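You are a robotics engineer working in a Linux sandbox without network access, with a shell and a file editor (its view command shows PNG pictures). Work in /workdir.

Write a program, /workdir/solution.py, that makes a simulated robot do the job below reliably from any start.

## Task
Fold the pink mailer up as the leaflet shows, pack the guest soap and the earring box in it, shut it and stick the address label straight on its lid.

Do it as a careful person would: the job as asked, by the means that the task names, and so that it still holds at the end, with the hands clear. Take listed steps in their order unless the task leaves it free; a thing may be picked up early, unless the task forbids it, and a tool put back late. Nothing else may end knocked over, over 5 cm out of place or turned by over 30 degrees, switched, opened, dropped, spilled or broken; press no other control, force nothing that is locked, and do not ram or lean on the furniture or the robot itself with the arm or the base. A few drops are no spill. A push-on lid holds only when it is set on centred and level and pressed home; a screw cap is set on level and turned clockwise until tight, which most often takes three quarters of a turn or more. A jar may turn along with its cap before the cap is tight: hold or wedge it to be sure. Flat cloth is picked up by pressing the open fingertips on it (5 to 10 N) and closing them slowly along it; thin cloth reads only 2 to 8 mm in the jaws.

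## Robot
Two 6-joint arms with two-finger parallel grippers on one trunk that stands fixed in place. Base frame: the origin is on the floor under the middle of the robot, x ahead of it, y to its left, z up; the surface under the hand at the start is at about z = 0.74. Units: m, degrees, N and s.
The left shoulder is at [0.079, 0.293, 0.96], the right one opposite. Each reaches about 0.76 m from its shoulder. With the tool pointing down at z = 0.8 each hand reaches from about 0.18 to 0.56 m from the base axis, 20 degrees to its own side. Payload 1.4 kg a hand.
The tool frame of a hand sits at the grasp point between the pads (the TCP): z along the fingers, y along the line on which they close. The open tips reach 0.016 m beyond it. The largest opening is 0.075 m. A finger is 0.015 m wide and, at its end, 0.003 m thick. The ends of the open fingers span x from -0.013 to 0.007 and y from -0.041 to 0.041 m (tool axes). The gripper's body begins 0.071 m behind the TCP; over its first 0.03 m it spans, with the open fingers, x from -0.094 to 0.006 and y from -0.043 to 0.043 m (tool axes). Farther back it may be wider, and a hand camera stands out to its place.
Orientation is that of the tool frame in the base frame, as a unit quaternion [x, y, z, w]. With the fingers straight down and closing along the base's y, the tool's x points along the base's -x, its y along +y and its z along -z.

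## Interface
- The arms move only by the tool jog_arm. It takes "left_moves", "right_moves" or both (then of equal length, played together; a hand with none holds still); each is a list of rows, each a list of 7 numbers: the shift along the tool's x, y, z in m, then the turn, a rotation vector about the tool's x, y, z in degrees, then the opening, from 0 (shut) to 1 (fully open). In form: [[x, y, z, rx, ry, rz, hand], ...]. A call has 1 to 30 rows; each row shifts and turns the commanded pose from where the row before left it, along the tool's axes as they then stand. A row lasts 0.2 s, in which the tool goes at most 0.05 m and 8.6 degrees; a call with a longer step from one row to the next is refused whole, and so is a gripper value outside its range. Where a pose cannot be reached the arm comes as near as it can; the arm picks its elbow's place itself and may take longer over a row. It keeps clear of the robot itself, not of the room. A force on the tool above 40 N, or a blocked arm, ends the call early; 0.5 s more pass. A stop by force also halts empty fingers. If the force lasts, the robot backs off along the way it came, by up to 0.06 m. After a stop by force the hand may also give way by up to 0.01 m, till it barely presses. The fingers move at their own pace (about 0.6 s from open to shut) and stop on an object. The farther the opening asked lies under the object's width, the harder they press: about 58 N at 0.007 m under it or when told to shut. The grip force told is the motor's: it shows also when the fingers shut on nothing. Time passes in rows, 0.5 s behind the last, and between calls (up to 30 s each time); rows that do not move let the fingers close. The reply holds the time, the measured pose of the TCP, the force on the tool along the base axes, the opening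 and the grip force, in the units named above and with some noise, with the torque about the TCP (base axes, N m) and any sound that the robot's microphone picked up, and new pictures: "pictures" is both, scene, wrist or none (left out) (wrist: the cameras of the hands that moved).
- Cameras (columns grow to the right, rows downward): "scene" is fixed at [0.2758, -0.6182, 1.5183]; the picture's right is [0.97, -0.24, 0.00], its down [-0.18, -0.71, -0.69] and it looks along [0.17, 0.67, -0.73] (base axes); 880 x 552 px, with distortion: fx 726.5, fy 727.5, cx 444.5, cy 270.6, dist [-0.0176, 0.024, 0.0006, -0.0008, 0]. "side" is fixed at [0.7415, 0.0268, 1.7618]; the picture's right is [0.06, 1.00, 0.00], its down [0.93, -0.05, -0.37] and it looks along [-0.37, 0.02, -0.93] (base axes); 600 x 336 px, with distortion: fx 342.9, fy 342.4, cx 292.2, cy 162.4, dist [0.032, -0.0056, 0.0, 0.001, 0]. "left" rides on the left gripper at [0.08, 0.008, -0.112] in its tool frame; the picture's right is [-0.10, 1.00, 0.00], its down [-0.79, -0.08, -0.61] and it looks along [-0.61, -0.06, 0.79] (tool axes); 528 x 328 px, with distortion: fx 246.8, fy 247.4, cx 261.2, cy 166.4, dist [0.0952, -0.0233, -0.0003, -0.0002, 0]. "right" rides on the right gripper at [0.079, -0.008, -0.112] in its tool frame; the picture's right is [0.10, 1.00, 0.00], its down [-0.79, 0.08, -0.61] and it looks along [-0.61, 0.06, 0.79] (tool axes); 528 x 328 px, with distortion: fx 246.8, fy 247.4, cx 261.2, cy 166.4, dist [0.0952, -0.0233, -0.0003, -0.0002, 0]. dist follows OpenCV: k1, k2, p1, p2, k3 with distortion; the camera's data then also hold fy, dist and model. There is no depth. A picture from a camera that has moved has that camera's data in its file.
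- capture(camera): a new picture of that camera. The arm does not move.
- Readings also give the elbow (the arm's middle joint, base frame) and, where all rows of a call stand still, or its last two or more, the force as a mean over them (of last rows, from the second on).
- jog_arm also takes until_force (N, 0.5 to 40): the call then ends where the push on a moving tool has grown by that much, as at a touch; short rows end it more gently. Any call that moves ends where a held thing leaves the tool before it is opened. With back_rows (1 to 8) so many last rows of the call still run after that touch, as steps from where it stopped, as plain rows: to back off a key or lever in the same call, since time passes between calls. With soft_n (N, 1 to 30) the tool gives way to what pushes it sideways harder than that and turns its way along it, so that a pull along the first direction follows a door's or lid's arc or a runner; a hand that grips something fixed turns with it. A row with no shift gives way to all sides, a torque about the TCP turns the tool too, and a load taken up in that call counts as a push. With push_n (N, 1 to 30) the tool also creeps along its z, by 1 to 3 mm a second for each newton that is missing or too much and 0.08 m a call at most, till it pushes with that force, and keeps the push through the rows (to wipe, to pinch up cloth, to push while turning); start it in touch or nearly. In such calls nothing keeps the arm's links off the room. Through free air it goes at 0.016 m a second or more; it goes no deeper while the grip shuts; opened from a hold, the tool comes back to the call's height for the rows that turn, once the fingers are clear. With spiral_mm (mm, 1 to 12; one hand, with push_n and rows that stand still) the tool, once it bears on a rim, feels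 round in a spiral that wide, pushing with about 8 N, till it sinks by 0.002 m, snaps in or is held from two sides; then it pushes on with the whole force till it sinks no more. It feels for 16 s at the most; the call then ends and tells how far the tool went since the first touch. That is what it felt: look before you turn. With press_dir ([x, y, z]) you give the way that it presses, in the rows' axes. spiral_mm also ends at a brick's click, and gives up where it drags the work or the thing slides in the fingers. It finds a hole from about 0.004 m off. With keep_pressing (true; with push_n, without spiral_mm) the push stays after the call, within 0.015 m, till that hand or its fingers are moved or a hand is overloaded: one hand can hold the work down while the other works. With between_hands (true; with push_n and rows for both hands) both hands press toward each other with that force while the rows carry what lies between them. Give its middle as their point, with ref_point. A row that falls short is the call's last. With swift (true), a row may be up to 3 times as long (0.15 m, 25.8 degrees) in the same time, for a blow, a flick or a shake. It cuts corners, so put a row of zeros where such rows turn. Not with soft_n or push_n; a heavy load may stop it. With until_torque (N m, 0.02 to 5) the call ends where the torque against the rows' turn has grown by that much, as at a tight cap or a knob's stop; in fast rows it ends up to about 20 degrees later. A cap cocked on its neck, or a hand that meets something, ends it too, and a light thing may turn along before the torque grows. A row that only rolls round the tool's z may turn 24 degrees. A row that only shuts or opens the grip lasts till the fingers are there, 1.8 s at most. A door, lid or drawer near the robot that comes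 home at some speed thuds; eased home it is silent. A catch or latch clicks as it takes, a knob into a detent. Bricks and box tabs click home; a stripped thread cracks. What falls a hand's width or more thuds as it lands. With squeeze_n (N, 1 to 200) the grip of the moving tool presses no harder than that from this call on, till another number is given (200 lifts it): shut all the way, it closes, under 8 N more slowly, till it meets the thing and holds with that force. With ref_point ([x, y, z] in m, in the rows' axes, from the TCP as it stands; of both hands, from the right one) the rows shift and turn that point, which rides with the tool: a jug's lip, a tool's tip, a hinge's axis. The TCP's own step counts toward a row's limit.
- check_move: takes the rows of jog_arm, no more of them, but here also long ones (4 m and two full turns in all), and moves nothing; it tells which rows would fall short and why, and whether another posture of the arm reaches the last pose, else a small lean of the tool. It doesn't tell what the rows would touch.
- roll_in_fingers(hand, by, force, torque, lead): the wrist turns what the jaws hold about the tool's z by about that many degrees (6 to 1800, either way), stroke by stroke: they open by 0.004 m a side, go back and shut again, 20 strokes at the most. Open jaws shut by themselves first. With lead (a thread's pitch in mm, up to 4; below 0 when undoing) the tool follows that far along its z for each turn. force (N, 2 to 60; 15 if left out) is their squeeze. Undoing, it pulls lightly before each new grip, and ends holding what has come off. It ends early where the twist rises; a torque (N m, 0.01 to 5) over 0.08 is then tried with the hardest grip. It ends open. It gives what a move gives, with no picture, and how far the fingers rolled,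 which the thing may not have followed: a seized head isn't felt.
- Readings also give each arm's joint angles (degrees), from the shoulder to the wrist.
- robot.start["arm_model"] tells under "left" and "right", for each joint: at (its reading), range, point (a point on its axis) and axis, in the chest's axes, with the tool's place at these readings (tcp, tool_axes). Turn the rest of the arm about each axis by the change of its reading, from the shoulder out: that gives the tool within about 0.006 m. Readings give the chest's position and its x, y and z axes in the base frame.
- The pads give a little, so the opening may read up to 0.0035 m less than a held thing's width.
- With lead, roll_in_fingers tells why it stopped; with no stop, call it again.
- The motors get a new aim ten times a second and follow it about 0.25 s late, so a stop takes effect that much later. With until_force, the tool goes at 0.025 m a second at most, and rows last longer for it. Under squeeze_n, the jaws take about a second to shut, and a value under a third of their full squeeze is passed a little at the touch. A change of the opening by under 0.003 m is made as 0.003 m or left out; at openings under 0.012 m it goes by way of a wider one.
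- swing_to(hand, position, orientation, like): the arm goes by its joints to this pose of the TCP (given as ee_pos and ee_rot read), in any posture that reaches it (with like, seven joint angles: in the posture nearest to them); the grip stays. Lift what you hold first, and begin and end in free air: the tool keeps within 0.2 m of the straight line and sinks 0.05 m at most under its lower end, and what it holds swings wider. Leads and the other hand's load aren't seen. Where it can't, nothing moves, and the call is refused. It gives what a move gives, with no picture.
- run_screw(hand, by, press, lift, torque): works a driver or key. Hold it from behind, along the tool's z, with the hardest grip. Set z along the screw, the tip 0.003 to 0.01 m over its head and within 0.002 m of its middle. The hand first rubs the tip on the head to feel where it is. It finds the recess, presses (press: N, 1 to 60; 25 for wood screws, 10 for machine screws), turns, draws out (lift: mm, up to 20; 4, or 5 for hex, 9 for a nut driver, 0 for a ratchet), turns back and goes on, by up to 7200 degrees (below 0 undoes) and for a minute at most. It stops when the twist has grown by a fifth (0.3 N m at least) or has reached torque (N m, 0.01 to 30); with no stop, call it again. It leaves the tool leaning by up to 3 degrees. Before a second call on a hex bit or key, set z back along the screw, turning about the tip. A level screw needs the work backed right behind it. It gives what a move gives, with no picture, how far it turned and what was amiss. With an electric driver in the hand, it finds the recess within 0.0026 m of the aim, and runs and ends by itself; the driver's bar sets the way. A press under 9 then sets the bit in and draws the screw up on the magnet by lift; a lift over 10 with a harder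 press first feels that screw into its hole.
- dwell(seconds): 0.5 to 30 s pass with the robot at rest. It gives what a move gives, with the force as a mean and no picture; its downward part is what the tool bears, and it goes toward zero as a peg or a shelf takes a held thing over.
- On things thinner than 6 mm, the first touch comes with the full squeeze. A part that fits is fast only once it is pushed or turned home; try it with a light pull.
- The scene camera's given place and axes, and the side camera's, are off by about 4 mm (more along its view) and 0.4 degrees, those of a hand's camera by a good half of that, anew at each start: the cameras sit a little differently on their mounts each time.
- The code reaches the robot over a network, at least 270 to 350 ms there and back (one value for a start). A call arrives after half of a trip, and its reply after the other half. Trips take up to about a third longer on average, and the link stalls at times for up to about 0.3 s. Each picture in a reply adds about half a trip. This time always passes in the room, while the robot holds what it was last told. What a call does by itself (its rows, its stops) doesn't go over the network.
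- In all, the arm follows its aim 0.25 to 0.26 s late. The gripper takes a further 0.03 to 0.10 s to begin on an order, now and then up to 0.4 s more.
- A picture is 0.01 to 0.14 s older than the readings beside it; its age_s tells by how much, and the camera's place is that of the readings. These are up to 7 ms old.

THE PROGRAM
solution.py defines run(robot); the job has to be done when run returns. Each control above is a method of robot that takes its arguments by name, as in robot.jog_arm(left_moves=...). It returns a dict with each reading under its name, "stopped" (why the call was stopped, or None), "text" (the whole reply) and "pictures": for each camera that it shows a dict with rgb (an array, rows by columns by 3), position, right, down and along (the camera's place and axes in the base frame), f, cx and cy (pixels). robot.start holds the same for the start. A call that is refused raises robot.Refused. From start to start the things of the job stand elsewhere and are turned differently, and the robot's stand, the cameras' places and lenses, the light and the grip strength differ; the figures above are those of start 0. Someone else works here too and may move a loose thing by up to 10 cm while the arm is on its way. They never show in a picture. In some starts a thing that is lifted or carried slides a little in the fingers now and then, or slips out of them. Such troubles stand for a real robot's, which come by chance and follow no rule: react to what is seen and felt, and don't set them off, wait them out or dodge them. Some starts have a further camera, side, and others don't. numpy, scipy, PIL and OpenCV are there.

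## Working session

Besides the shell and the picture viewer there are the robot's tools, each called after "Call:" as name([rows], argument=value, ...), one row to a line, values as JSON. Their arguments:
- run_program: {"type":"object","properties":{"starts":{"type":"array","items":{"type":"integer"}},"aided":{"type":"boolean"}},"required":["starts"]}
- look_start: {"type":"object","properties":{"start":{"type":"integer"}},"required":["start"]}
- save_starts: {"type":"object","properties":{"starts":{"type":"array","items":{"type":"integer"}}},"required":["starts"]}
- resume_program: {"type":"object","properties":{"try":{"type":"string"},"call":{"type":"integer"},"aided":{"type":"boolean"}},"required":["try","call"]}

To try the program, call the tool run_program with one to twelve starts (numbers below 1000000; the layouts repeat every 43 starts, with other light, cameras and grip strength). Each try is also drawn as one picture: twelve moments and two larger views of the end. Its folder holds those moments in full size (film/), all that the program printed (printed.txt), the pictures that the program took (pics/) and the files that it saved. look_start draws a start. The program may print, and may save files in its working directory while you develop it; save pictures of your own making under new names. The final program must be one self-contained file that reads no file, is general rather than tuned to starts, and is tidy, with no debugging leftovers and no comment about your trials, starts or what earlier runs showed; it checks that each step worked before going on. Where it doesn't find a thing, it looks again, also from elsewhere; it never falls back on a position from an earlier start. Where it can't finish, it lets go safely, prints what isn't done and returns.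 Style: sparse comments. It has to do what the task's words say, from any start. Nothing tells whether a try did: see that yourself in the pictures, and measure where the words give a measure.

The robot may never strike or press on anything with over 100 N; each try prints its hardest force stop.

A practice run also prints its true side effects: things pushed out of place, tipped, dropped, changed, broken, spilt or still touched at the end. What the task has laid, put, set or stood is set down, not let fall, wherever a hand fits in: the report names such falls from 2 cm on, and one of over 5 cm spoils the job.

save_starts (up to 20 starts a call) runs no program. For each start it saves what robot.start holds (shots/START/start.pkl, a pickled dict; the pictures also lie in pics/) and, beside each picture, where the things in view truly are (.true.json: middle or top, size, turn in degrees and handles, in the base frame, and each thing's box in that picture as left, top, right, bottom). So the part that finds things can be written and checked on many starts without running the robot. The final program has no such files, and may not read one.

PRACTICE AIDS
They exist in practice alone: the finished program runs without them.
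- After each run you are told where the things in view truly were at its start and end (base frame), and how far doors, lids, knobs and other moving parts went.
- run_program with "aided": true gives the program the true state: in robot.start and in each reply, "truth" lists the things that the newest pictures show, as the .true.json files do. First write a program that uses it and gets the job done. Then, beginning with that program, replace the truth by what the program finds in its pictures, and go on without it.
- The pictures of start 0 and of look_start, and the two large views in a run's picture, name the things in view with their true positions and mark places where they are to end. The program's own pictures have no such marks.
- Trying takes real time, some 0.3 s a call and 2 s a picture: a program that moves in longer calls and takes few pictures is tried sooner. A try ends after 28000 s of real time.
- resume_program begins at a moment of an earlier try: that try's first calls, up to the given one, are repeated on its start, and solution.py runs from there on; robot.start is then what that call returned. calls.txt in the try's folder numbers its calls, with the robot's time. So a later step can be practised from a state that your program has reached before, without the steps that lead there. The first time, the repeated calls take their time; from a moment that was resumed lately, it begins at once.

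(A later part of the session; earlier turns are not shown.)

```bash
cd /workdir && sed -n 1,520p dev/job.py
```

```text
from core import *

FEEDER, LID = 75.0, 64.0
PACK_LEAN = 32
# Width between the jaws, length, and place (X) in the mailer.
THINGS = {"guest soap": (45, 70, -33), "earring box": (50, 50, 31)}


def dotted(*corners):
    return panel_rim(list(corners), 15, 0)[:, 0]


# Places on the flat blank for the fingertips that slide it.
PADS = [vec(s * x, y, CARD) for s in (-1, 1) for x, y in ((190, 0), (113, -78), (108, 165), (50, -82), (45, 238), (113, 78))]
LABEL_PLACE = pose(20 * X)
BOX_RIM = dotted(*rectangle(95, 53))

# For each part of the work: where the blank or a low part of a hand comes, the least x that leaves
# the hands room before the robot's base, and the mailer's turn.
CREASING = np.r_[OUTLINE[::3, 0], dotted((135, -120), (280, -110), (297, -20), (285, 40), (205, 115), (135, 128))], 345, 0
ROLLING = dotted((135, -160), (262, -160), (262, -15), (245, 25), (222, 54), (135, 54)), 390, 0
CLOSING = dotted((93, -52), (240, 30), (235, 70), (200, 88), (93, 88)), 395, -5


def flat_rim(angles):
    T = panel_poses(angles)
    return OUTLINE[[T[name][2, 2] > 0.9999 for name in OWNER]]


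class Stroke:
    """Rows for one hand, laid out in the mailer's frame as the path of one fingertip."""

    def __init__(self, rig, hand, R, side=(0, 0, 0), gap=0.0, frame=None):
        self.rig, self.hand, self.frame = rig, hand, frame
        self.finger = np.sign(np.round(R[:, 1] @ side, 3))
        self.p, self.R, self.gap, self.force = None, R, gap, np.zeros(3)
        self.path, self.gaps, self.forces = [], [], []
        self.floor, self.moment = 0.0, np.zeros(3)

    @property
    def M(self):
        return self.rig.M if self.frame is None else self.frame

    def tip(self, R, gap):
        return vec(np.clip(-1 - 30 * R[2, 0], -5, 4.5), self.finger * gap / 2, 16)

    def pose(self, p, R, gap):
        return placed(self.M, p + self.floor * Z, R, self.tip(R, gap))

    def add(self, rows):
        self.path += rows
        self.gaps += [self.gap] * len(rows)
        self.forces += [self.force] * len(rows)
        return self

    def arrive(self, p, height=90, step=25.0):
        gap, self.gap, self.p = self.gap, self.rig.gap[self.hand], np.asarray(p, float)
        self.add(self.rig.rise(self.hand, TABLE + height, step))
        self.gap = gap
        start = self.path[-1] if self.path else None
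        return self.add(self.rig.cross(self.hand, self.pose(p, self.R, gap), TABLE + height, step, start))

    def to(self, p=None, R=None, gap=None, force=(0, 0, 0), step=12.0, rows=1, moment=(0, 0, 0)):
        p = self.p if p is None else np.asarray(p, float)
        R, gap = self.R if R is None else R, self.gap if gap is None else gap
        p0, R0, gap0, force0, moment0, turn = self.p, self.R, self.gap, self.force, self.moment, rotvec(R @ self.R.T)
        sizes = np.linalg.norm(p - p0) / step, np.linalg.norm(turn) / 7, abs(gap - gap0) / 20, rows
        arm = self.rig.arms[self.hand]
        bend = arm.joints_for(self.pose(p, R, gap)) - arm.joints_for(self.pose(p0, R0, gap0))
        count = int(np.ceil(max(*sizes, abs(bend[:4]).max() / max(4, step / 3)) - 1e-6))
        for s in np.arange(1, count + 1) / count:
            self.p, self.R = p0 + s * (p - p0), rot(s * turn) @ R0
            self.gap, self.force = gap0 + s * (gap - gap0), force0 + s * (force - force0)
            self.moment, axes = moment0 + s * (moment - moment0), self.M[:3, :3]
            T = self.rig.command(self.hand, self.pose(self.p, self.R, self.gap),
                                 axes @ self.force, self.tip(self.R, self.gap), axes @ self.moment)
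            self.add(self.rig.line(self.hand, [T], 45, 8.4, self.path[-1] if self.path else None))
        return self

    def reached(self):
        return at(inv(self.M) @ self.rig.tool(self.hand), self.tip(self.R, self.gap)) - self.floor * Z

    def touched(self, height):
        """Takes heights from here on from the surface that the fingertip presses on."""
        error = self.reached()[2] - height
        self.floor, self.p = self.floor + error, self.p - error * Z

    def stay(self):
        """Goes on from where the fingertip now is."""
        self.p = self.reached() * (1, 1, 0) + self.p * Z

    def rebase(self, turned=False):
        self.R = self.M[:3, :3].T @ self.rig.tool(self.hand)[:3, :3] if turned else self.R
        self.p = self.reached()
        return self

    def by(self, d, **how):
        return self.to(self.p + d, **how)

    def wait(self, rows):
        return self.to(force=self.force, rows=rows, moment=self.moment)


class Crease:
    """A crease of the flat blank, and the upright plane in which its flap is folded."""

    def __init__(self, origin, inward, length):
        self.origin, self.inward, self.length = vec(*origin, 0), inward, length

    def point(self, u, z):
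        return self.origin + u * self.inward + z * Z

    def along(self, angle):
        return Z * sin(angle) - self.inward * cos(angle)

    def arc(self, angle, radius):
        return self.origin + Z * CARD / 2 + radius * self.along(angle)

    def tilted(self, R, tilt):
        return rot(np.cross(self.inward, Z) * tilt) @ R


def upright(body, lean):
    return facing(leaning((body, lean)), body)


def label_tab(R):
    """Where on the label's free edge a hand with these axes pinches it: at the corner toward its own bulk."""
    return vec(-32 * np.sign(R[0, 2] + 0.8 * R[0, 0]), -22, 0) + 3 * unit(R[:, 2] * (1, 1, 0))


def label_way(R, height):
    """The fingertips at the label's edge, drawn back from it, and lifted clear."""
    p, back = label_tab(R) + (height - 10 * R[2, 2]) * Z, -unit(R[:, 2] * (1, 1, 0))
    return p, p + 32 * back, p + 45 * back + 40 * Z, p + 45 * Z


class Job(Rig):
    def __init__(self, robot):
        super().__init__(robot)
        self.calibration = Calibration(self.arms)
        self.angles = {}
        self.M = None

    def find_blank(self):
        view = self.view("scene")
        grid = table_grid((430, 0), 400, 8, CARD)
        _, M = match_blank(view, grid, range(0, 360, 6))
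        T, _, _ = view.fit(inv(view.T) @ M, OUTLINE, (12, 7, 4, 3), [30] * 3 + [2] * 3)
        M = view.T @ T
        ray = M[:3, 3] - view.T[:3, 3]
        self.M = flat_pose(*(M[:3, 3] + ray * (TABLE - M[2, 3]) / ray[2] / 2)[:2], yaw_of(M))
        self.calibration.new_place(self.M, (7, 7, 0.6))

    def sight(self, hand, rough=False):
        """Adds a hand's picture of the flat parts of the blank to the calibration."""
        view = self.view(hand)
        given = view.T
        if self.width(hand) > OPEN - 1:
            self.calibration.add_fingers(hand, view, self.reading(hand))
        view.T, M, rim = self.camera(hand, view), self.M, flat_rim(self.angles)
        if rough:
            grid = table_grid(M[:2, 3], 330, 5, CARD)
            _, M = match_blank(view, grid, yaw_of(M) + np.arange(-12, 13, 3))
        reaches = (22, 14, 8, 5, 3, 3) if rough else (12, 7, 4, 3)
        T, info, good = view.fit(inv(view.T) @ M, rim, reaches, [25] * 3 + [5] * 3)
        if good.sum() > 40:
            self.calibration.add(hand, self.joints(hand), given, T, info)

    def calibrate(self):
        centre = flat_pose(np.clip(self.M[0, 3], 380, 500), np.clip(self.M[1, 3], -70, 70), -90)
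        for k, (p, lean, body) in enumerate((
                ((170, -40, 170), [], (-0.8, 0.6)),
                ((175, 40, 110), [(-X, 15)], (-1, -0.4)),
                ((120, -110, 110), [(-X, 30)], (0, 1)),
                ((175, -20, 100), [(Y, 30)], (-1, 0.1)))):
            paths = {}
            for h, s in SIDE.items():
                flip = vec(s, 1, 1)
                R = facing(leaning(*lean) * flip, vec(*body, 0) * flip)
                paths[h] = self.cross(h, self.eased(h, placed(centre, p * flip, R)), TABLE + 100)
            self.play(paths, rest=1, pictures="wrist")
            for h in HANDS:
                self.sight(h, rough=k == 0)
            self.M = self.calibration.solve()

    def locate(self):
        pass

    def run(self, *strokes, **options):
        paths = {s.hand: s.path for s in strokes}
        gaps = {s.hand: [self.gap[s.hand]] + s.gaps for s in strokes}
        for s in strokes:
            s.path, s.gaps, s.forces = [], [], []
        return self.play(paths, gaps, **options)

    def here(self, hand):
        """A stroke that begins where the hand is."""
        T = inv(self.M) @ self.tool(hand)
        stroke = Stroke(self, hand, T[:3, :3], gap=self.gap[hand])
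        stroke.p = stroke.reached()
        return stroke

    def pin(self, hand, p, force=9, height=100, lean=25, tilt=8, heading=0, above=14, down=True):
        """Shut fingers, leaning away from the other hand, that press on the card."""
        inward = -SIDE[hand] * X
        R = facing(leaning((inward, lean), (Y, tilt)), inward * cos(heading) + Y * sin(heading))
        p = vec(*p, CARD)[:3]
        high = pose(Z * above) @ placed(self.M, p, R)
        R = self.M[:3, :3].T @ self.eased(hand, high)[:3, :3]
        stroke = Stroke(self, hand, R).arrive(p + (above - CARD) * Z, height)
        return stroke.to(p, step=6).to(force=-Z * force, rows=2) if down else stroke

    def aside(self, hand, height=120):
        s, square = SIDE[hand], inv(self.M) @ flat_pose(*self.M[:2, 3], -90)
        T = self.eased(hand, placed(self.M @ square, (s * 210, -40, 140), upright(unit((-s, 1, 0)), 10)))
        return Stroke(self, hand, self.M[:3, :3].T @ T[:3, :3], gap=OPEN).arrive(at(square, (s * 210, -40, 140)), height)

    def clear(self):
        holding = {hand: self.width(hand) + 22 for hand in HANDS if self.gap[hand] < self.width(hand) - 1.5}
        if holding:
            self.play({}, holding, rest=2)
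        strokes = [self.aside(hand) for hand in HANDS]
        self.run(*(stroke.wait(1) for stroke in strokes), pictures="wrist")
        for hand in HANDS:
            drift = offset(inv(self.aim[hand]) @ self.reading(hand))
            if np.linalg.norm(drift[:3]) > 9 or np.linalg.norm(drift[3:]) > 3:
                self.aim[hand] = self.reading(hand)
                self.adrift.add(hand)
        self.settle()
        self.locate()

    def stance(self, hand, crease, body, lean, *keys):
        """Tool axes for work on a crease: leaning along it no more than it takes to reach the keys (u, z, tilt)."""
        for lean in range(lean, 40, 3):
            R = upright(body, lean)
            if self.reaches(hand, *(placed(self.M, crease.point(u, z), crease.tilted(R, tilt)) for u, z, tilt in keys)):
                return R
        raise Unreachable("a flap is out of reach")

    def catch(self, hand, crease, R, pin, push=6):
        """Sets one fingertip on the table and lets it slide up against a flat flap's cut edge."""
        length = crease.length
        stroke = Stroke(self, hand, crease.tilted(R, 4), -crease.inward, OPEN)
        stroke.arrive(crease.point(-length - 6, 10), 70).to(crease.point(-length - 6, -2), force=-7 * Z, step=5)
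        self.run(stroke.wait(1))
        stroke.touched(0)
        stroke.to(crease.point(-length, 0), force=push * crease.inward - 7 * Z, rows=2)
        stroke.to(force=push * crease.inward - Z, rows=5)
        self.brace(pin, stroke)
        return stroke

    def brace(self, pin, stroke, share=0.6):
        """Lets the pinning hand lean against the stroke's push, row by row."""
        for force in stroke.forces[len(pin.path):]:
            pin.to(force=pin.force * Z - share * force * (1, 1, 0), rows=1, step=200)

    def chase(self, stroke, pin, most, within=6):
        """Pushes harder while the fingertip, measured from the pinning one, lags behind its goal."""
        for _ in range(3):
            lag = (stroke.p - stroke.reached() - pin.p + pin.reached()) * (1, 1, 0)
            force = stroke.force + 0.25 * lag
            if np.linalg.norm(lag) < within or np.linalg.norm(stroke.force[:2]) > most - 0.5:
                return
            force[:2] *= min(1, most / np.linalg.norm(force[:2]))
            self.brace(pin, stroke.to(force=force, rows=2).wait(1), 0.8)
            self.run(stroke, pin)

    def carry(self, stroke, pin, crease, R, keys):
        """Takes a flap through the keys: angle, radius less its length, tilt, opening, thrust along it, push across it."""
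        for angle, short, tilt, gap, thrust, push in keys:
            force = push * crease.along(angle + 90) - thrust * crease.along(angle)
            stroke.to(crease.arc(angle, crease.length - short) - Z, crease.tilted(R, tilt), gap, force, step=18)
        self.brace(pin, stroke)

    def let_up(self, stroke, pin, crease, start=155):
        for angle in range(start, 60, -20):
            stroke.to(crease.arc(angle, crease.length - 8), step=20)
        stroke.to(crease.arc(70, crease.length + 25), step=20)
        self.brace(pin, stroke)
        self.run(stroke, pin, pictures="wrist")

    def fold_back_ear(self, hand, thrust=10):
        s = SIDE[hand]
        crease = Crease((s * 90, 76), -s * X, 49)
        R = self.stance(hand, crease, Y, 3, (30, 50, 0), (60, 5, 20))
        pin = self.pin(OTHER[hand], (-s * 46, 82), 20, lean=30)
        self.run(pin, self.aside(hand), pictures="wrist")
        self.locate()
        pin.stay()
        if self.angles.get(hand + " back ear", 0) < 12:
            stroke = self.catch(hand, crease, R, pin)
            self.carry(stroke, pin, crease, R, [(angle, 0, 4, OPEN, share * thrust, 1)
                                                for angle, share in ((8, 0.8), (20, 1), (35, 1), (50, 0.8))])
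            self.carry(stroke, pin, crease, R, ((68, 0, 6, 55, 5, 2), (88, 4, 12, 35, 3, 2)))
        else:
            stroke = Stroke(self, hand, crease.tilted(R, 20), -crease.inward, 35).arrive(crease.point(-58, 4), 70)
            self.carry(stroke, pin, crease, R, [(angle, short, 20, 35, 0, 1) for angle, short in ((4, 4), (20, 7), (45, 10), (68, 10), (88, 10))])
        self.run(stroke, pin, pictures="wrist")
        self.carry(stroke, pin, crease, R, [(angle, 10, 20, 25, 0, push) for angle, push in ((108, 2), (130, 3), (150, 3), (171, 7))])
        self.run(stroke, pin, pictures="wrist")
        self.let_up(stroke, pin, crease)

    def crease_back(self, hand):
        """Bends the back wall up once, so that the base rocks off the table when that wall is pressed down."""
        stroke, lean = self.take_back_ear(hand, 0, (34, 31), 0)
        self.haul(stroke, self.work)
        turn = 62 - lean
        self.turn_back(stroke, turn)
        self.run(stroke, pictures="wrist")
        self.turn_back(stroke, -0.55 * turn, 3)
        self.run(stroke.to(gap=36).wait(1).by(vec(0, -15, 55), step=25), pictures="wrist")

    def scoop(self, hand, crease, R, u, z, tilt=29):
        """Slides one open finger down past a raised edge at (u, z) and in under it."""
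        slope = sin(tilt) / cos(tilt)
        stroke = Stroke(self, hand, crease.tilted(R, tilt), -crease.inward, OPEN)
        stroke.arrive(crease.point(u - 12 - 10 * slope, z + 10), 125)
        stroke.to(crease.point(u - 9 + (z - 8) * slope, 8), step=15)
        return stroke.to(crease.point(u + 3 + (z - 8) * slope, 8))

    def fold_front(self, hand):
        """Gets a finger under the front wall while the base is rocked up, then folds the wall right over."""
        s = SIDE[hand]
        crease, R = Crease((s * 40, -51.5), Y, 60.5), upright(-s * X, 26)
        on_base = lambda: self.pin(OTHER[hand], (-s * 30, 21), 22, 50, lean=33, tilt=-4, heading=35, above=26)
        raised = self.angles["front"] > 25
        pin = on_base() if raised else self.pin(OTHER[hand], (-s * 25, 84), 12, lean=32, tilt=-4, heading=30, above=28)
        self.run(pin, self.aside(hand), pictures="wrist")
        self.locate()
        pin.stay()
        _, y, z = at(self.rocked(not raised) @ self.in_panel("front"), (0, -112, 0))
        stroke = self.scoop(hand, crease, R, y + 51.5, min(z, 60))
        self.run(stroke, pictures="wrist")
        if not raised:
            pin = on_base()
            self.run(pin, pictures="wrist")
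            self.locate()
            pin.stay()
        self.carry(stroke, pin, crease, R, (
            (34, 16, 28, OPEN, 0, 4), (56, 14, 28, 65, 0, 5), (76, 14, 24, 50, 0, 6),
            (94, 13, 21, 38, 0, 6), (112, 13, 21, 30, 0, 6)))
        self.run(stroke, pin)
        self.chase(stroke, pin, 10)
        self.locate()
        if self.angles["front"] < 70:
            raise Trouble("the front wall did not come up")
        pin.stay()
        self.carry(stroke, pin, crease, R, [(angle, 10, 21, 25, 0, push) for angle, push in ((134, 7), (148, 10), (158, 18))])
        self.run(stroke.wait(1), pin.to(force=-19 * Z, rows=2), pictures="wrist")
        self.run(stroke.to(crease.arc(164, 52), force=-21 * Z, rows=3).wait(2), pictures="wrist")
        self.reply = self.robot.dwell(seconds=7)
        self.let_up(stroke, pin, crease, 135)

    def rocked(self, pinned=True):
        """The base's pose while the back wall is pinned flat."""
        return about(vec(0, 51.5, CARD / 2), -X * self.angles["back"] * pinned)

    def crease_side(self, hand):
        """Gets a finger under the end of a side flap while the base is rocked up, and bends the flap up."""
        s = SIDE[hand]
        self.run(self.pin(OTHER[hand], (-s * 30, 84), 14, 110, lean=18, tilt=-3, heading=10, above=30), self.aside(hand), pictures="wrist")
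        self.locate()
        base, flap = self.rocked(), Crease((s * 93.3, -30), -s * X, 128)
        _, y, z = at(base, flap.origin)
        crease = Crease((s * 93.3, y), -s * X, 128)
        R = self.stance(hand, crease, Y, 3, (-130, 8, 29))
        stroke = self.scoop(hand, crease, R, -128, z + 128 * sin(self.angles[hand + " wall"]))
        for angle, radius in ((2, 112), (14, 110), (28, 110), (42, 110), (55, 110), (67, 110), (78, 110)):
            stroke.to(at(base, flap.arc(angle, radius)), force=1.5 * flap.along(angle + 90), step=22)
        self.run(stroke, pictures="wrist")
        self.run(stroke.to(at(base, flap.arc(56, 116)), step=25).to(at(base, flap.arc(46, 160)), step=22), pictures="wrist")

    def fold_front_ear(self, hand):
        s = SIDE[hand]
        if self.angles[OTHER[hand] + " front ear"] > 45:
            pin = self.pin(OTHER[hand], (-s * 48, 20), 17, lean=27, above=22)
        else:
            # The fingers' taper keeps the wall from leaning in, where its ear would catch on the side flap.
            pin = self.pin(OTHER[hand], (-s * 55, -12), 0, lean=32, tilt=0, above=22, down=False)
            pin.to((-s * 55, -34, 12), step=8).to((-s * 55, -34, CARD)).to(force=-17 * Z, rows=2)
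        self.run(pin, self.aside(hand), pictures="wrist")
        self.locate()
        lean = max(0.0, 58 * cos(self.angles.get("front", 88)))
        key = lambda x, y, z, tilt, gap: ((s * x, y, z), rot(X * tilt) @ upright(-s * X, 28), gap)
        way = [key(120, -97 - lean, 17, 12, 0), key(128, -78, 16, 14, 0), key(134, -56, 16, 18, 0), key(130, -36, 17, 18, 0),
               key(118, -22, 22, 14, 42 + lean), key(97, -16, 26, 6, 42 + lean / 2), key(75, -22, 28, 0, 35),
               key(62, -34, 28, 0, 22)]
        stroke = Stroke(self, hand, way[0][1], Y).arrive(way[0][0])
        for k in way[1:]:
            stroke.to(*k)
        self.run(stroke.to(*key(58, -48, 28, 0, 4)).wait(1), pictures="wrist")
        for p, R, gap in way[:3:-1]:
            stroke.to(p, R, gap + 3, step=18)
        self.run(stroke.by(Z * 65, step=30), pictures="wrist")

    def take_back_ear(self, hand, angle, spot, lean):
        """Pinches a back ear at a spot (along the wall, off the wall) while the back wall stands at that angle."""
        p = at(panel_poses({"back": angle})["back"], (SIDE[hand] * 88.5, 51.5 + spot[0], spot[1]))
        while lean < 20 and not self.reaches(hand, *(placed(M, p + 40 * Z, upright(Y, lean)) for M in (self.M, self.work))):
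            lean += 2
        stroke = Stroke(self, hand, upright(Y, lean), gap=36).arrive(p, 115)
        self.run(stroke.to(gap=0).wait(1), squeeze_n=200, pictures="wrist")
        return stroke, lean

    def astray(self, goal, shift, turn):
        d = inv(self.M) @ goal
        return np.linalg.norm(d[:2, 3]) > shift or abs(yaw_of(d)) > turn

    def haul(self, stroke, goal, force=2):
        """Slides the mailer to the goal by what the stroke's fingers hold."""
        for _ in range(2):
            if self.astray(goal, 10, 3):
                T, p, R = inv(self.M) @ goal, stroke.p, stroke.R
                self.run(stroke.to(at(T, p), T[:3, :3] @ R, force=-force * Z, step=14).wait(1), pictures="wrist")
                self.M, stroke.p, stroke.R = goal, p, R
                self.locate()
                stroke.rebase(True)

    def square(self):
        hand = "right" if self.angles["right back ear"] > 70 else "left"
        stroke, _ = self.take_back_ear(hand, self.angles["back"], (34, 31), 0)
        self.haul(stroke, self.work)
        self.run(stroke.to(gap=36).wait(1).by(vec(0, -10, 55), step=25))

    def turn_back(self, stroke, by, steps=10, force=3):
        T = about(vec(0, 51.5, CARD / 2), X * by / steps)
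        for _ in range(steps):
            stroke.to(at(T, stroke.p), T[:3, :3] @ stroke.R, force=-force * Z)

    def trim_back(self, stroke):
        """Leaves the lid leaning back a little, so that its wings stay clear of the side flaps."""
        for _ in range(4):
            lack = 87 - self.angles["back"] - max(self.angles["lid"], 0) / 2
            if abs(lack) < 1.7:
                return
            self.turn_back(stroke, np.clip(1.2 * lack, -8, 15), 2, 14)
            self.run(stroke.wait(1), pictures="wrist")
            self.locate()

    def raise_back(self, hand):
        """Turns the back wall up by its ears, hand over hand; this hand ends holding it down."""
        first, lean = self.take_back_ear(OTHER[hand], 0, (34, 31), 0)
        self.haul(first, self.work)
        angle = 56 - lean
        self.turn_back(first, angle)
        self.run(first, pictures="wrist")
        self.locate()
        second, _ = self.take_back_ear(hand, angle, (38, 27), 4)
        self.run(first.to(gap=36).wait(1).by(vec(0, -12, 50), step=25), pictures="wrist")
        self.turn_back(second, 91 - angle)
        self.run(second.to(force=-14 * Z, rows=2), self.aside(OTHER[hand]), pictures="wrist")
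        self.locate()
        if self.angles["back"] < 84:
            self.turn_back(second, min(20, 93 - self.angles["back"]))
            self.run(second.to(force=-16 * Z, rows=2), pictures="wrist")
            self.locate()
        self.haul(second.rebase(), self.place_for(*ROLLING), 3)
        self.run(second.rebase().to(force=-16 * Z, rows=2).wait(1), pictures="wrist")
        self.locate()
        return second

    def trim_front(self, hand):
        """Nudges the front wall upright, so that its ears leave room for the side walls' tops."""
        s = SIDE[hand]
        for force in (1.5, 3, 5):
            stroke = Stroke(self, hand, rot(X * 24) @ upright(-s * X, 25)).arrive((s * 40, -78, 46), 80)
            self.run(stroke.to((s * 40, -53, 46), force=force * Y, step=7).wait(2), pictures="wrist")
            self.run(stroke.to((s * 40, -80, 52), step=10).by(vec(s * 40, 0, 50), step=25), pictures="wrist")
            self.locate()
            if self.angles["front"] > 86:
                return

    def roll_side(self, hand):
        """Scoops a side flap up and turns its inner wall over the ears, down into the box."""
        s = SIDE[hand]
        crease, R = Crease((s * 93.3, 18), -s * X, 61), upright(Y, 48)
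        low, self.clicks = max(self.angles[hand + " wall"] - 9, 4), 0
        stroke = Stroke(self, hand, crease.tilted(R, 42), crease.inward).arrive(crease.arc(low, 146), 125)
        self.run(stroke.to(crease.arc(low, 112)), pictures="wrist")
        for angle, radius, gap in ((25, 110, 0), (40, 110, 0), (54, 108, 10), (68, 103, 30), (82, 98, 50), (94, 95, 62)):
            if angle > low:
                stroke.to(crease.arc(angle, radius), gap=gap, step=16)
        self.run(stroke.to(crease.point(24, 92), gap=70).to(crease.point(40, 78), crease.tilted(R, 40), 70), pictures="wrist")
        for u, z, tilt, gap in ((50, 57, 24, 63), (49, 36, 10, 56), (40, 25, 2, 46), (29, 22, 0, 35)):
            stroke.to(crease.point(u, z), crease.tilted(R, tilt), gap)
        self.run(stroke, pictures="wrist", squeeze_n=200)
        self.run(stroke.to(crease.point(21, 21) - 4 * Y, upright(Y, 44), 25, rows=2).wait(1), pictures="wrist")
        stroke.p, stroke.finger = stroke.p + s * X * stroke.gap / 2, 0
        return stroke

    def shut_on_side(self, stroke, squeeze, force=4):
        stroke.gap = 0
        stroke.to(stroke.p * (0, 1, 1) + SIDE[stroke.hand] * 90 * X).wait(2)
        self.run(stroke.to(force=-force * Z, rows=2).wait(2), squeeze_n=squeeze, pictures="wrist")
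        return self.clicked()

    def clicked(self):
        return self.clicks > 0

    def stroke_side(self, stroke, squeeze, roll):
        """Strokes down with a light pinch, which draws the inner wall along till its tab clicks home."""
        s = SIDE[stroke.hand]
        self.run(stroke.to(rows=2).wait(2), squeeze_n=squeeze)
        R = rot(-s * roll * Y) @ stroke.R
        for force in (1.1 * squeeze, 1.1 * squeeze + 5):
            stroke.by(-5 * Z, R=R, force=-force * Z, moment=-s * Y * 0.04 * squeeze * (roll > 0), rows=4)
            self.run(stroke.wait(1), pictures="wrist")
        stroke.rebase(True).R = rot(s * roll * Y) @ stroke.R
        self.run(stroke.to(force=-10 * Z, rows=2).wait(2), squeeze_n=200, pictures="wrist")
        return self.clicked()

    def open_on_side(self, stroke, height):
        stroke.to(rows=1).to(gap=21).wait(2).to((SIDE[stroke.hand] * 87, 14, height), upright(Y, 44), step=8)
        self.run(stroke.wait(1), pictures="wrist")

    def lock_side(self, stroke):
        """Pinches the two walls of a side together, in several ways, till the tab clicks into its slot."""
        if self.shut_on_side(stroke, 200, 10) or self.stroke_side(stroke, 10, 0):
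            return True
```

```bash
cd /workdir && sed -n 521,1100p dev/job.py
```

```text
        for squeeze, roll in ((14, 7), (10, 0)):
            self.open_on_side(stroke, 32)
            self.shut_on_side(stroke, squeeze)
            if self.stroke_side(stroke, squeeze, roll):
                return True
        return False

    def let_go(self, stroke, gap=30):
        stroke.to(rows=1).to(gap=gap).wait(1)
        self.run(stroke.by(vec(0, -16, 75), step=25), pictures="wrist")

    def build_walls(self):
        hold = self.raise_back("right")
        self.trim_front("left")
        self.trim_back(hold.rebase(True))
        left = self.roll_side("left")
        self.locate()
        if self.angles["left wall"] < 78:
            raise Trouble("a side wall did not come up")
        self.turn_back(hold, max(1, 91 - self.angles["back"]), 2, 16)
        self.run(hold.wait(1), pictures="wrist")
        locked = self.lock_side(left)
        self.let_go(hold)
        self.locate()
        right = self.roll_side("right")
        self.lock_side(right)
        if not locked:
            self.clicks = 0
            self.open_on_side(left, 21)
            self.lock_side(left)
        self.let_go(left, 24)
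        self.run(self.aside("left"), pictures="wrist")
        self.locate()
        self.haul(right.rebase(True), self.place_for(*CLOSING))
        self.let_go(right, 24)

    def in_panel(self, name):
        return panel_poses(self.angles)[name]

    def lid_axes(self, hand, lean):
        """Tool axes that close across the standing lid, with the fingers leaning in from the hand's side."""
        s = SIDE[hand]
        return self.in_panel("lid")[:3, :3] @ facing(vec(-s * sin(lean), -cos(lean), 0), vec(-s, 1, 0))

    def hold_lid(self, hand):
        s, F = SIDE[hand], self.in_panel("lid")
        way = [(at(F, (s * x, y, 1.5)), self.lid_axes(hand, lean), 44)
               for x, y, lean in ((152, 200, 48), (108, 168, 52), (64, 154, 68))]
        stroke = Stroke(self, hand, way[0][1], gap=44).arrive(way[0][0], 140)
        stroke.to(*way[1], step=20).to(*way[2], step=20)
        self.run(stroke.to(gap=0).wait(1), squeeze_n=200, pictures="wrist")
        return stroke, [(None, None, 40), *way[1::-1]]

    def fold_over(self, hand, holder, hinge, out, lean, push, reach):
        """One finger sweeps a flap of the standing lid round its crease, then the two pinch it flat."""
        F = self.in_panel("lid")
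        along = lambda angle: F[:3, :3] @ (out * cos(angle) + Z * sin(angle))

        def key(angle, radius, gap):
            R = rot(X * np.interp(angle, (-12, 70), (18, 0))) @ self.lid_axes(hand, np.interp(angle, (75, 140), (50, lean)))
            return at(F, (*hinge, CARD / 2)) + radius * along(angle), R, gap

        p, R, _ = key(-24, 76, 0)
        stroke = Stroke(self, hand, R, F[:3, 2]).arrive(p, 110).to(*key(-36, 44, 0), step=18)
        for angle, radius, gap, share in ((-12, 36, 0, 0.3), (8, 35, 18, 0.6), (30, 36, 34, 0.9), (51, reach, 50, 1)):
            stroke.to(*key(angle, radius, gap), force=share * push * along(90))
        self.brace(holder, stroke.wait(1), 0.8)
        self.run(stroke, holder)
        self.chase(stroke, holder, 11)
        ahead = stroke.force
        for angle, radius, gap, share in ((72, (reach + 36) / 2, 56, 0.8), (92, 37, 58, 0.5), (110, 37, 56, 0.2), (125, 37, 48, 0)):
            stroke.to(*key(angle, radius, gap), force=share * ahead - push * (1 - share) * along(0))
        self.brace(holder, stroke, 0.8)
        self.run(stroke, holder, pictures="wrist")
        stroke.to(*key(150, 35, 24), force=-0.4 * push * along(0))
        self.brace(holder, stroke, 1)
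        stroke.gap = 0
        self.run(stroke.to(*key(175, 34, 0), rows=2).wait(2), holder.to(rows=2), squeeze_n=200, pictures="wrist")
        return stroke, [key(*k) for k in ((140, 34, 32), (105, 36, 46), (70, 42, 52), (28, 82, 52))]

    def leave(self, stroke, way):
        for key in way:
            stroke.to(*key, step=18)
        self.run(stroke, pictures="wrist")

    def fold_tuck(self):
        holder, way_out = self.hold_lid("left")
        self.locate()
        stroke, way = self.fold_over("right", holder, (30, 212.1), Y, 55, 5.5, 44)
        self.leave(holder, way_out)
        if self.width("right") > 4:
            # The longer a crease is held flat, the less it springs back.
            for _ in range(self.HOLD):
                self.reply = self.robot.dwell(seconds=20)
        self.leave(stroke, way)

    def fold_wings(self):
        holder, way_out = self.hold_lid("left")
        self.locate()
        right, right_out = self.fold_over("right", holder, (82.1, 148), X, 70, 3, 36)
        self.leave(holder, way_out)
        self.locate()
        self.leave(*self.fold_over("left", right, (-82.1, 148), -X, 70, 3, 36))
        self.leave(right, right_out)

    def shut_lid(self, hand):
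        """Pinches lid and tuck flap together, steers the flap in behind the front wall and presses the lid home."""
        s, R = SIDE[hand], upright(-SIDE[hand] * X, 30)

        def astride(lid, gap, tuck=114):
            tilt = rot(X * max(0, lid - 32))
            return at(panel_poses({"back": 90, "lid": lid, "tuck": tuck})["tuck"], (s * 50, 252, 0)) + tilt[:, 1] * gap / 2, tilt @ R

        thrust = lambda lid: 3.5 * vec(0, sin(lid), -cos(lid))
        lid, self.clicks = self.angles["lid"] + self.angles["back"] - 90, 0
        p, axes = astride(lid, 52)
        stroke = Stroke(self, hand, axes, gap=52).arrive(p + 48 * Z, 200)
        self.run(stroke.to(p, step=10).wait(1), pictures="wrist")
        for angle in np.arange(lid, max(lid, 30) + 1, 6):
            stroke.to(*astride(angle, 52, np.interp(angle, (0, 14, 30), (122, 124, 118))), force=thrust(angle))
        self.run(stroke.wait(1), pictures="wrist")
        stroke.gap = 0
        self.run(stroke.wait(4), squeeze_n=9)
        for angle in (36, 42, 48, 53, 58, 62, 66):
            stroke.to(*astride(angle, 40), force=thrust(angle), step=9)
        self.run(stroke.wait(1), pictures="wrist")
        stroke.finger, stroke.gap = np.sign(stroke.R[1, 1]), self.width(hand)
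        p = stroke.rebase().p
        for share, tilt, gap, force in ((0.1, 20, stroke.gap + 5, 3), (0.25, 8, 52, 4), (0.45, 6, 66, 5), (0.9, 6, 66, 9)):
            stroke.to(p + share * vec(0, -8, LID - p[2]), rot(X * tilt) @ R, gap, -force * Z, step=7)
        self.run(stroke, pictures="wrist")
        self.run(stroke.to(vec(p[0], p[1] - 8, LID), force=-20 * Z, rows=4).wait(1), squeeze_n=200, pictures="wrist")
        self.locate()
        if not self.clicked():
            press = self.pin(OTHER[hand], (-s * 52, -35, LID), 20, 110, lean=33, tilt=0)
            self.run(press.wait(2), pictures="wrist")
            self.run(press.to(rows=2).by(40 * Z, step=20), pictures="wrist")
        self.run(stroke.to(rows=2).by(15 * Z, step=5).by(50 * Z, step=20), pictures="wrist")

    def press_lid(self):
        """Presses a lid whose flaps are in home along its front edge."""
        on_lid = lambda lid, x: at(panel_poses({"back": 90, "lid": lid})["lid"], (x, 198, 0))
        lid = min(90, self.angles["lid"] + self.angles["back"] - 90)
        pins = [self.pin(hand, on_lid(lid, 52 * s), 0, 130, lean=33, tilt=0, above=20, down=False) for hand, s in SIDE.items()]
        for pin, s in zip(pins, SIDE.values()):
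            for angle in np.linspace(lid, 90, 4):
                pin.to(on_lid(angle, 52 * s), force=-3 * Z, step=8)
            pin.to(force=-22 * Z, rows=4).wait(2)
        self.run(*pins, pictures="wrist")
        self.run(*(pin.to(rows=2).by(15 * Z, step=5).by(40 * Z, step=20) for pin in pins), pictures="wrist")

    def close_lid(self):
        return self.press_lid() if self.angles["lid"] > 58 and self.angles["tuck"] > 80 else self.shut_lid("left")

    def grips(self, name, leans, skews=(0,)):
        """Frames on a thing (the jaws close along X) and leans with which the left hand reaches it."""
        width, length, _ = THINGS[name]
        others = [P[:3, 3] for other, P in self.things.items() if other != name]
        for skew, lean in itertools.product(skews, leans):
            frames = [self.things[name] @ pose(R=rot(Z * (turn + skew))) for turn in range(0, 360, 90 if width == length else 180)]
            crowding = lambda F: sum(max(0, 50 - np.linalg.norm(at(F, (x, 4, 0)) - p)) for p in others for x in (-42, 42))
            for F in sorted(frames, key=lambda F: abs(wrap(yaw_of(F) + 120)) + 8 * crowding(F)):
                if self.reaches("left", *(placed(F, (0, 4, z), upright(Y, lean)) for z in (6, 60)), room=10):
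                    yield F, lean

    def take(self, name, leans, skews=(0,)):
        """Picks a thing up a little. Returns the stroke and the hand's lean."""
        stroke = None
        for _ in range(4):
            F, lean = next(self.grips(name, leans, skews), (None, None))
            if F is None:
                raise Unreachable(f"the {name} is out of reach")
            stroke = Stroke(self, "left", upright(Y, lean), gap=OPEN, frame=F).arrive((0, 4, 42), 42 if stroke else 100)
            self.run(stroke.wait(1), pictures="wrist")
            before = self.things[name]
            self.spot(name)
            if np.linalg.norm((inv(before) @ self.things[name])[:2, 3]) < 8:
                break
        stroke.frame = self.things[name] @ inv(before) @ F
        self.run(stroke.to((0, 4, 30)).to((0, 4, 6)).wait(1), pictures="wrist")
        stroke.gap = 0
        self.run(stroke.wait(6), squeeze_n=13)
        self.check_hold(name, self.run(stroke.by(Z * 30).wait(1), pictures="wrist"))
        return stroke, lean

    def check_hold(self, name, kept):
        if not kept or abs(self.width("left") - THINGS[name][0] - 2) > 8:
            raise Trouble(f"the {name} is not in the fingers")

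    def put(self, name, stroke, height):
        self.check_hold(name, self.run(stroke.to((0, 4, height + 16), step=14).to((0, 4, height + 6), force=-2 * Z, step=5).wait(1)))
        self.run(stroke.to(gap=self.width("left") + 10, rows=1).wait(3))
        self.things[name] = stroke.M

    def in_the_way(self, P, way):
        shapes = [np.array(panel[3], np.float32) for panel in PANELS.values()]
        points = [tuple(at(inv(M), P[:3, 3])[:2]) for M in way]
        return max(cv2.pointPolygonTest(shape, p, True) for shape in shapes for p in points) > -62

    def park(self, name, way):
        """Sets a thing down where the blank will not touch it and where it can be taken for packing."""
        others = [P[:3, 3] for other, P in self.things.items() if other != name]
        spots = [flat_pose(x, y, 0) for y in (330, 365, 400, 435, 470) for x in (390, 440, 490, 540)]
        spot = min(spots, key=lambda P: 100 * self.in_the_way(P, way) + sum(max(0, 105 - np.linalg.norm(P[:3, 3] - p)) for p in others))
        stroke, lean = self.take(name, (10, 20, 0, 30, 40, 50), (0, 15, -15, 30, -30))
        for F in (spot @ pose(R=rot(Z * yaw)) for yaw in (-110, -90, -135, -70, -160, -45)):
            if self.reaches("left", *(placed(F, (0, 4, z), upright(Y, a)) for z in (6, 60) for a in (lean, PACK_LEAN)), room=10):
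                break
        else:
            F = stroke.M
        stroke = Stroke(self, "left", stroke.R, frame=F).arrive((0, 4, 36), 36)
        self.put(name, stroke, 0)
        self.run(stroke.by(Z * 45, step=23), squeeze_n=200)

    def pack(self, name):
        self.run(self.away("right"))
        if not any(self.grips(name, [PACK_LEAN])):
            self.park(name, [self.M])
        stroke, _ = self.take(name, [PACK_LEAN])
        x = THINGS[name][2]
        stroke = Stroke(self, "left", stroke.R, frame=self.M @ pose((x, 5, 0))).arrive((-195 - x, 0, 38), 36)
        self.check_hold(name, self.run(stroke.by(Z * 44, step=22), pictures="wrist"))
        self.locate()
        stroke.frame = self.M @ pose((x, 5, 0))
        self.check_hold(name, self.run(stroke.to((0, -10, 82), step=35).to((0, 4, 76)).wait(1), pictures="wrist"))
        self.put(name, stroke, CARD)
        self.run(stroke.to((0, -6, 80), step=20).by(vec(0, -45, 25), step=26), squeeze_n=200, pictures="wrist")

    def intrusion(self, P):
        """How deep points lie in the feeder or the leaflet."""
        F, L = at(inv(self.feeder), P), at(inv(self.leaflet), P)
        feeder = np.minimum(60 - abs(F[..., 0]), 68 - abs(F[..., 1] - 41))
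        return np.maximum(feeder, np.minimum(200 - abs(L[..., 0]), L[..., 1]))

    def place_for(self, zone, least, turn):
        """The place within both arms' reach, near the middle, at which the zone stays clear."""
        places = [flat_pose(x, y, turn - 90) for x in range(least, 441, 5) for y in range(-40, 131, 10) if x + 0.8 * y < 505]
        remote = lambda x, y: np.hypot(x - 402, y - 10) / 7 + 0.6 * max(0, 388 - x)
        return min(places, key=lambda M: remote(*M[:2, 3]) + max(0, self.intrusion(at(M, zone)).max() + 12))

    def way_to(self, goal, cell=20, notch=7.5):
        """Poses of the flat blank from here to the goal, on which it brushes against as little as possible."""
        steps = np.arange(-8, 10), np.arange(-17, 15), np.arange(0, 360, notch)
        x, y, yaw = goal[0, 3] + cell * steps[0], goal[1, 3] + cell * steps[1], yaw_of(goal) + steps[2]
        turned = np.array([OUTLINE[::5, 0] @ rot(Z * a).T for a in yaw])
        toll = np.full((len(x), len(y), len(yaw)), 1e6)
        for i, j in itertools.product(range(1, len(x) - 1), range(1, len(y) - 1)):
            P = turned + (x[i], y[j], TABLE)
            depth = np.maximum(self.intrusion(P), 80 - P[..., 0]).max(1)
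            remote = max(0, np.hypot(x[i] - 60, abs(y[j]) + 212) - 575) + max(0, min(goal[0, 3], self.M[0, 3]) - 20 - x[i])
            toll[i, j] = np.maximum(depth + 20, 0) ** 2 / 300 + remote / 15
        length = np.linalg.norm(np.indices((3, 3, 3)) - 1, axis=0)
        cost = np.full(toll.shape, 1e9)
        cost[8, 17, 0] = 0
        for _ in range(60):
            cost = np.minimum(cost, grey_erosion(cost, structure=-length, mode="wrap") + toll)
        node = (np.clip(abs(x - self.M[0, 3]).argmin(), 1, len(x) - 2), np.clip(abs(y - self.M[1, 3]).argmin(), 1, len(y) - 2),
                int(np.round((yaw_of(self.M) - yaw_of(goal)) / notch)))
        track = [node]
        while cost[node[0], node[1], node[2] % len(yaw)] > 0:
            near = cost[node[0] - 1:node[0] + 2, node[1] - 1:node[1] + 2].take(node[2] + np.arange(-1, 2), 2, mode="wrap") + length
            near[1, 1, 1] = np.inf
            node = tuple(np.add(node, np.unravel_index(near.argmin(), near.shape)) - 1)
            track.append(node)
        track = np.array([(x[i], y[j], yaw_of(goal) + k * notch) for i, j, k in track])
        track[0] = *self.M[:2, 3], track[0, 2] + wrap(yaw_of(self.M) - track[0, 2])
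        for _ in range(3):
            track[1:-1] = (track[:-2] + track[1:-1] + track[2:]) / 3
        return [flat_pose(*node) for node in track]

    def slide(self, way, pads, presses, lean):
        """Two fingertips press on the mailer at the pads and take it through the places in way."""
        strokes = []
        for (hand, s), p, press in zip(SIDE.items(), pads, presses):
            R = self.slide_axes(hand, [at(M, p) for M in (self.M, *way)], lean)
            strokes.append(Stroke(self, hand, self.M[:3, :3].T @ R).arrive(p - 14 * unit(press), 90 + p[2] / 2))
            strokes[-1].to(p + 3 * unit(press), force=press / 2, step=6).wait(1)
        self.run(*strokes)
        for stroke, p, press in zip(strokes, pads, presses):
            if press[2]:
                stroke.touched(CARD)
            for T in inv(self.M) @ np.array(way):
                lead = (1.5 - 0.3 * press[2]) * unit((at(T, p) - stroke.p) * (1, 1, 0) + 1e-6)
                stroke.to(at(T, p), force=lead + T[:3, :3] @ press, step=15)
        self.run(*(stroke.wait(1) for stroke in strokes))
        for stroke, press in zip(strokes, presses):
            stroke.stay()
            stroke.to(force=press * Z, rows=2).to(rows=2).by(-14 * unit(T[:3, :3] @ press), step=14).by(Z * 25, step=25)
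        self.run(*strokes)
        self.M = way[-1]

    def slide_axes(self, hand, tips, lean):
        far = max(tips, key=lambda t: np.linalg.norm((t - self.arms[hand].points[0])[:2]))
        return self.eased(hand, placed(np.eye(4), far + Z * 30, upright(SIDE[hand] * Y, lean)))[:3, :3]

    def leg(self, way, pads):
        """How many places of the way the hands can follow with their fingertips on these pads."""
        for count, M in enumerate([self.M, *way]):
            left, right = tips = at(M, pads)
            spans = [np.linalg.norm((tip - self.arms[hand].points[0])[:2]) for hand, tip in zip(HANDS, tips)]
            if left[1] - right[1] < 165 or tips[:, 0].min() < 235 or max(spans) > 600 or min(spans) < 230:
                return count - 1
        return len(way)

    def bring_blank(self):
        way = self.way_to(self.work)
        for name in THINGS:
            if self.in_the_way(self.things[name], way[1:] + [self.work]):
                self.park(name, way)
                self.clear()
        way = way[1:] or [self.work]
        pairs = [np.array(pair) for pair in itertools.permutations(PADS, 2) if np.linalg.norm(pair[0] - pair[1]) > 270]
        pads = max(pairs, key=lambda pads: self.leg(way, pads) + np.ptp(at(self.M, pads)[:, 1]) / 800 + np.linalg.norm(pads[0] - pads[1]) / 800)
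        if self.leg(way, pads) < 1:
            raise Unreachable("the blank is out of reach")
        self.slide(way[:self.leg(way, pads)], pads, [-7 * Z] * 2, 12)

    def bring_box(self, goal):
        turn, shift = np.clip(wrap(yaw_of(goal) - yaw_of(self.M)), -60, 60), goal[:3, 3] - self.M[:3, 3]
        count = int(max(abs(turn) / 5, np.linalg.norm(shift) / 12, 2))
        self.slide([pose(self.M[:3, 3] + s * shift, rot(Z * s * turn) @ self.M[:3, :3])
                    for s in np.arange(1, count + 1) / count], [vec(s * 97, 0, 48) for s in (-1, 1)], [4 * X, -4 * X], 28)

    def survey(self):
        """Looks over the table with both hands' cameras for the things, the label and the leaflet."""
        views = []
        for x, lean in ((310, 0), (380, 27)):
            paths = {h: self.cross(h, self.eased(h, placed(flat_pose(x, -s * 250, -90), (0, 0, 230), upright(Y, lean))), TABLE + 140)
                     for h, s in SIDE.items()}
            self.play(paths, rest=1, pictures="both")
            views += [self.look(h) for h in HANDS]
        grid = table_grid((760, 0), 330, 6, 0)
        seen = sum(evidence(view, "paper", grid) * (evidence(view, "card", grid) < 0) for view in views)
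        _, M = match(np.clip(seen, -1, 1) * (grid[..., 0] > 540), grid, [rectangle(200, 40)], range(-105, -74, 3), 30)
        self.leaflet = M @ pose(-40 * Y)
        return views

    def until(self, done, step, *args, tries=3):
        """Repeats a step till it is seen to have worked."""
        why = "it did not take"
        for _ in range(tries):
            if done():
                return
            try:
                step(*args)
            except Trouble as trouble:
                why = self.note(trouble)
            self.clear()
        if not done():
            raise Trouble(f"{step.__name__.replace('_', ' ')} failed: {why}")

    def bent(self, name, angle):
        return lambda: self.angles[name] > angle

    def keep_square(self, shift=25, turn=7):
        if self.astray(self.work, shift, turn):
            self.until(lambda: not self.astray(self.work, shift, turn), self.square, tries=2)

    def arrange(self):
        self.work = self.place_for(*CREASING)
        ready = lambda: not self.astray(self.work, 28, 10) and not any(self.in_the_way(P, [self.work]) for P in self.things.values())
        self.until(ready, self.bring_blank, tries=7)

    def make_creases(self):
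        for hand in HANDS[::-1]:
            self.until(self.bent(hand + " back ear", 70), self.fold_back_ear, hand, tries=4)
            self.keep_square(35, 12)
        self.until(self.bent("back", 13), self.crease_back, "right")
        self.until(self.bent("front", 78), self.fold_front, "left", tries=4)
        self.keep_square()
        for hand in HANDS:
            self.until(self.bent(hand + " front ear", 70), self.fold_front_ear, hand)
        self.keep_square()
        for hand in HANDS:
            self.until(self.bent(hand + " wall", 15), self.crease_side, hand)

    def label_plan(self):
        """Tool axes that reach the label's free edge, and a place for the mailer where they reach its lid."""
        grips = itertools.product((15, 22, 30, 38, 46, 54), range(-60, 61, 15), (1, -1))
        places = list(itertools.product((410, 450, 490), (0, -45, 45), range(-75, 76, 15), (23, 31)))
        places.sort(key=lambda p: p[0] + abs(p[1]) + 2 * abs(p[2] + 5) + 20 * p[3])
        places[:0] = [(*self.M[:2, 3], yaw_of(self.M) + 90, slope) for slope in (23, 31)]
        for pitch, turn, side in sorted(grips, key=lambda g: g[0] + 0.4 * abs(g[1])):
            grip = lambda pitch: rot(-X * pitch) @ rot(Z * turn) @ facing(Y, side * X)
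            if not self.reaches("right", *(placed(self.feeder, p, grip(pitch)) for p in label_way(grip(pitch), FEEDER)), room=8):
                continue
            for x, y, yaw, slope in places:
                M = flat_pose(x, y, yaw - 90)
                poses = [placed(M @ LABEL_PLACE, p, grip(slope)) for p in label_way(grip(slope), LID)]
                if self.intrusion(at(M, BOX_RIM)).max() < -25 and self.reaches("right", *poses, room=20) \
                        and self.label_pin(M @ LABEL_PLACE, poses)[0] > 36:
                    return grip(pitch), grip(slope), M
        raise Unreachable("the label is out of reach")

    def label_pin(self, F, others):
        """The room, place and axes with which the left hand best holds the label down beside the right one."""
        best = (-np.inf, None, None)
        for x, heading, lean in itertools.product((-28, 0, 28), (-65, -35), (30, 40)):
            p, R = vec(x, 22, LID), F[:3, :3].T @ facing(leaning((-Y, lean), (X, -5)), rot(Z * heading) @ X)
            poses = [placed(F, p + z * Z, R) for z in (0, 45)]
            if self.reaches("left", *poses):
                room = min(self.apart(P, T) for P in poses for T in others[:2])
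                best = max(best, (room, p, R), key=lambda b: b[0])
                if best[0] > 44:
                    break
        return best

    def away(self, hand):
        T = inv(self.M) @ self.eased(hand, placed(flat_pose(350, -SIDE[hand] * 340, -90), Z * 170, upright(unit((-SIDE[hand], 0.6, 0)), 15)))
        return Stroke(self, hand, T[:3, :3], gap=OPEN).arrive(at(T, TIP), 130)

    def take_label(self, R):
        """Pinches a corner of the label and lifts it off the feeder."""
        high = self.feeder[:3, :3].T @ self.eased("right", placed(self.feeder, (0, -10, 140), upright(Y, 10)))[:3, :3]
        self.run(Stroke(self, "right", high, gap=OPEN, frame=self.feeder).arrive((0, -10, 140), 130).wait(1), self.away("left"), pictures="wrist")
        self.spot_label()
        p, before, _, above = label_way(R, FEEDER)
        stroke = Stroke(self, "right", R, gap=24, frame=self.feeder).arrive(before, 140)
        self.run(stroke.wait(1), pictures="wrist")
        self.run(stroke.to(p, step=8))
        self.run(stroke.to(p + 0.6 * (p - stroke.reached())).wait(1), pictures="wrist")
        stroke.gap = 0
        self.run(stroke.wait(4), squeeze_n=200, pictures="wrist")
        self.run(stroke.by(28 * Z).wait(1), pictures="wrist")
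        self.run(stroke.to(above + 10 * Z), pictures="both")

    def lay_label(self, R):
        F = self.M @ LABEL_PLACE
        p, back, clear, above = label_way(R, LID)
        stroke = Stroke(self, "right", R, frame=F).arrive(above + 10 * Z, 150)
        self.run(stroke.wait(1), pictures="both")
        self.run(stroke.to(p + 22 * Z).wait(1), pictures="wrist")
        self.run(stroke.to(p + 7 * Z, step=5).wait(1), pictures="wrist")
        _, spot, axes = self.label_pin(F, [placed(F, q, R) for q in (p, back, clear)])
        pin = Stroke(self, "left", axes, frame=F).arrive(spot + 40 * Z, 120)
        self.run(pin, pictures="wrist")
        self.run(pin.to(spot + 8 * Z).to(spot, force=-7 * Z, rows=3).wait(1), pictures="wrist")
        self.run(stroke.to(gap=9).by(3 * Z).wait(1), pictures="wrist")
        self.run(stroke.to(back + 10 * Z, step=6), pictures="wrist")
        self.run(pin.to(rows=1).by(Z * 25, step=13), pictures="wrist")
        self.run(self.away("left"))
        self.run(stroke.to(clear, step=20), pictures="both")

    def smooth_label(self):
        self.run(self.away("right"))
        dabs = [at(LABEL_PLACE, (x, y, LID)) for x, y in ((-30, 22), (0, 22), (30, 22), (30, 0), (30, -22), (0, -22), (-30, -22), (-30, 0), (0, 0))]
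        far = max(at(self.M, dabs), key=lambda p: np.linalg.norm(p - self.arms["left"].points[0]))
        R = self.M[:3, :3].T @ self.eased("left", placed(np.eye(4), far + (8, 0, 40), upright(unit((1, -1, 0)), 10)))[:3, :3]
        pin = Stroke(self, "left", R).arrive(dabs[0] + 12 * Z, 110)
        for p in dabs:
            pin.to(p + 10 * Z, step=30).to(p, force=-7 * Z, rows=2).wait(1).to(p + 10 * Z, rows=1)
        self.run(pin.by(40 * Z, step=20), pictures="wrist")
```

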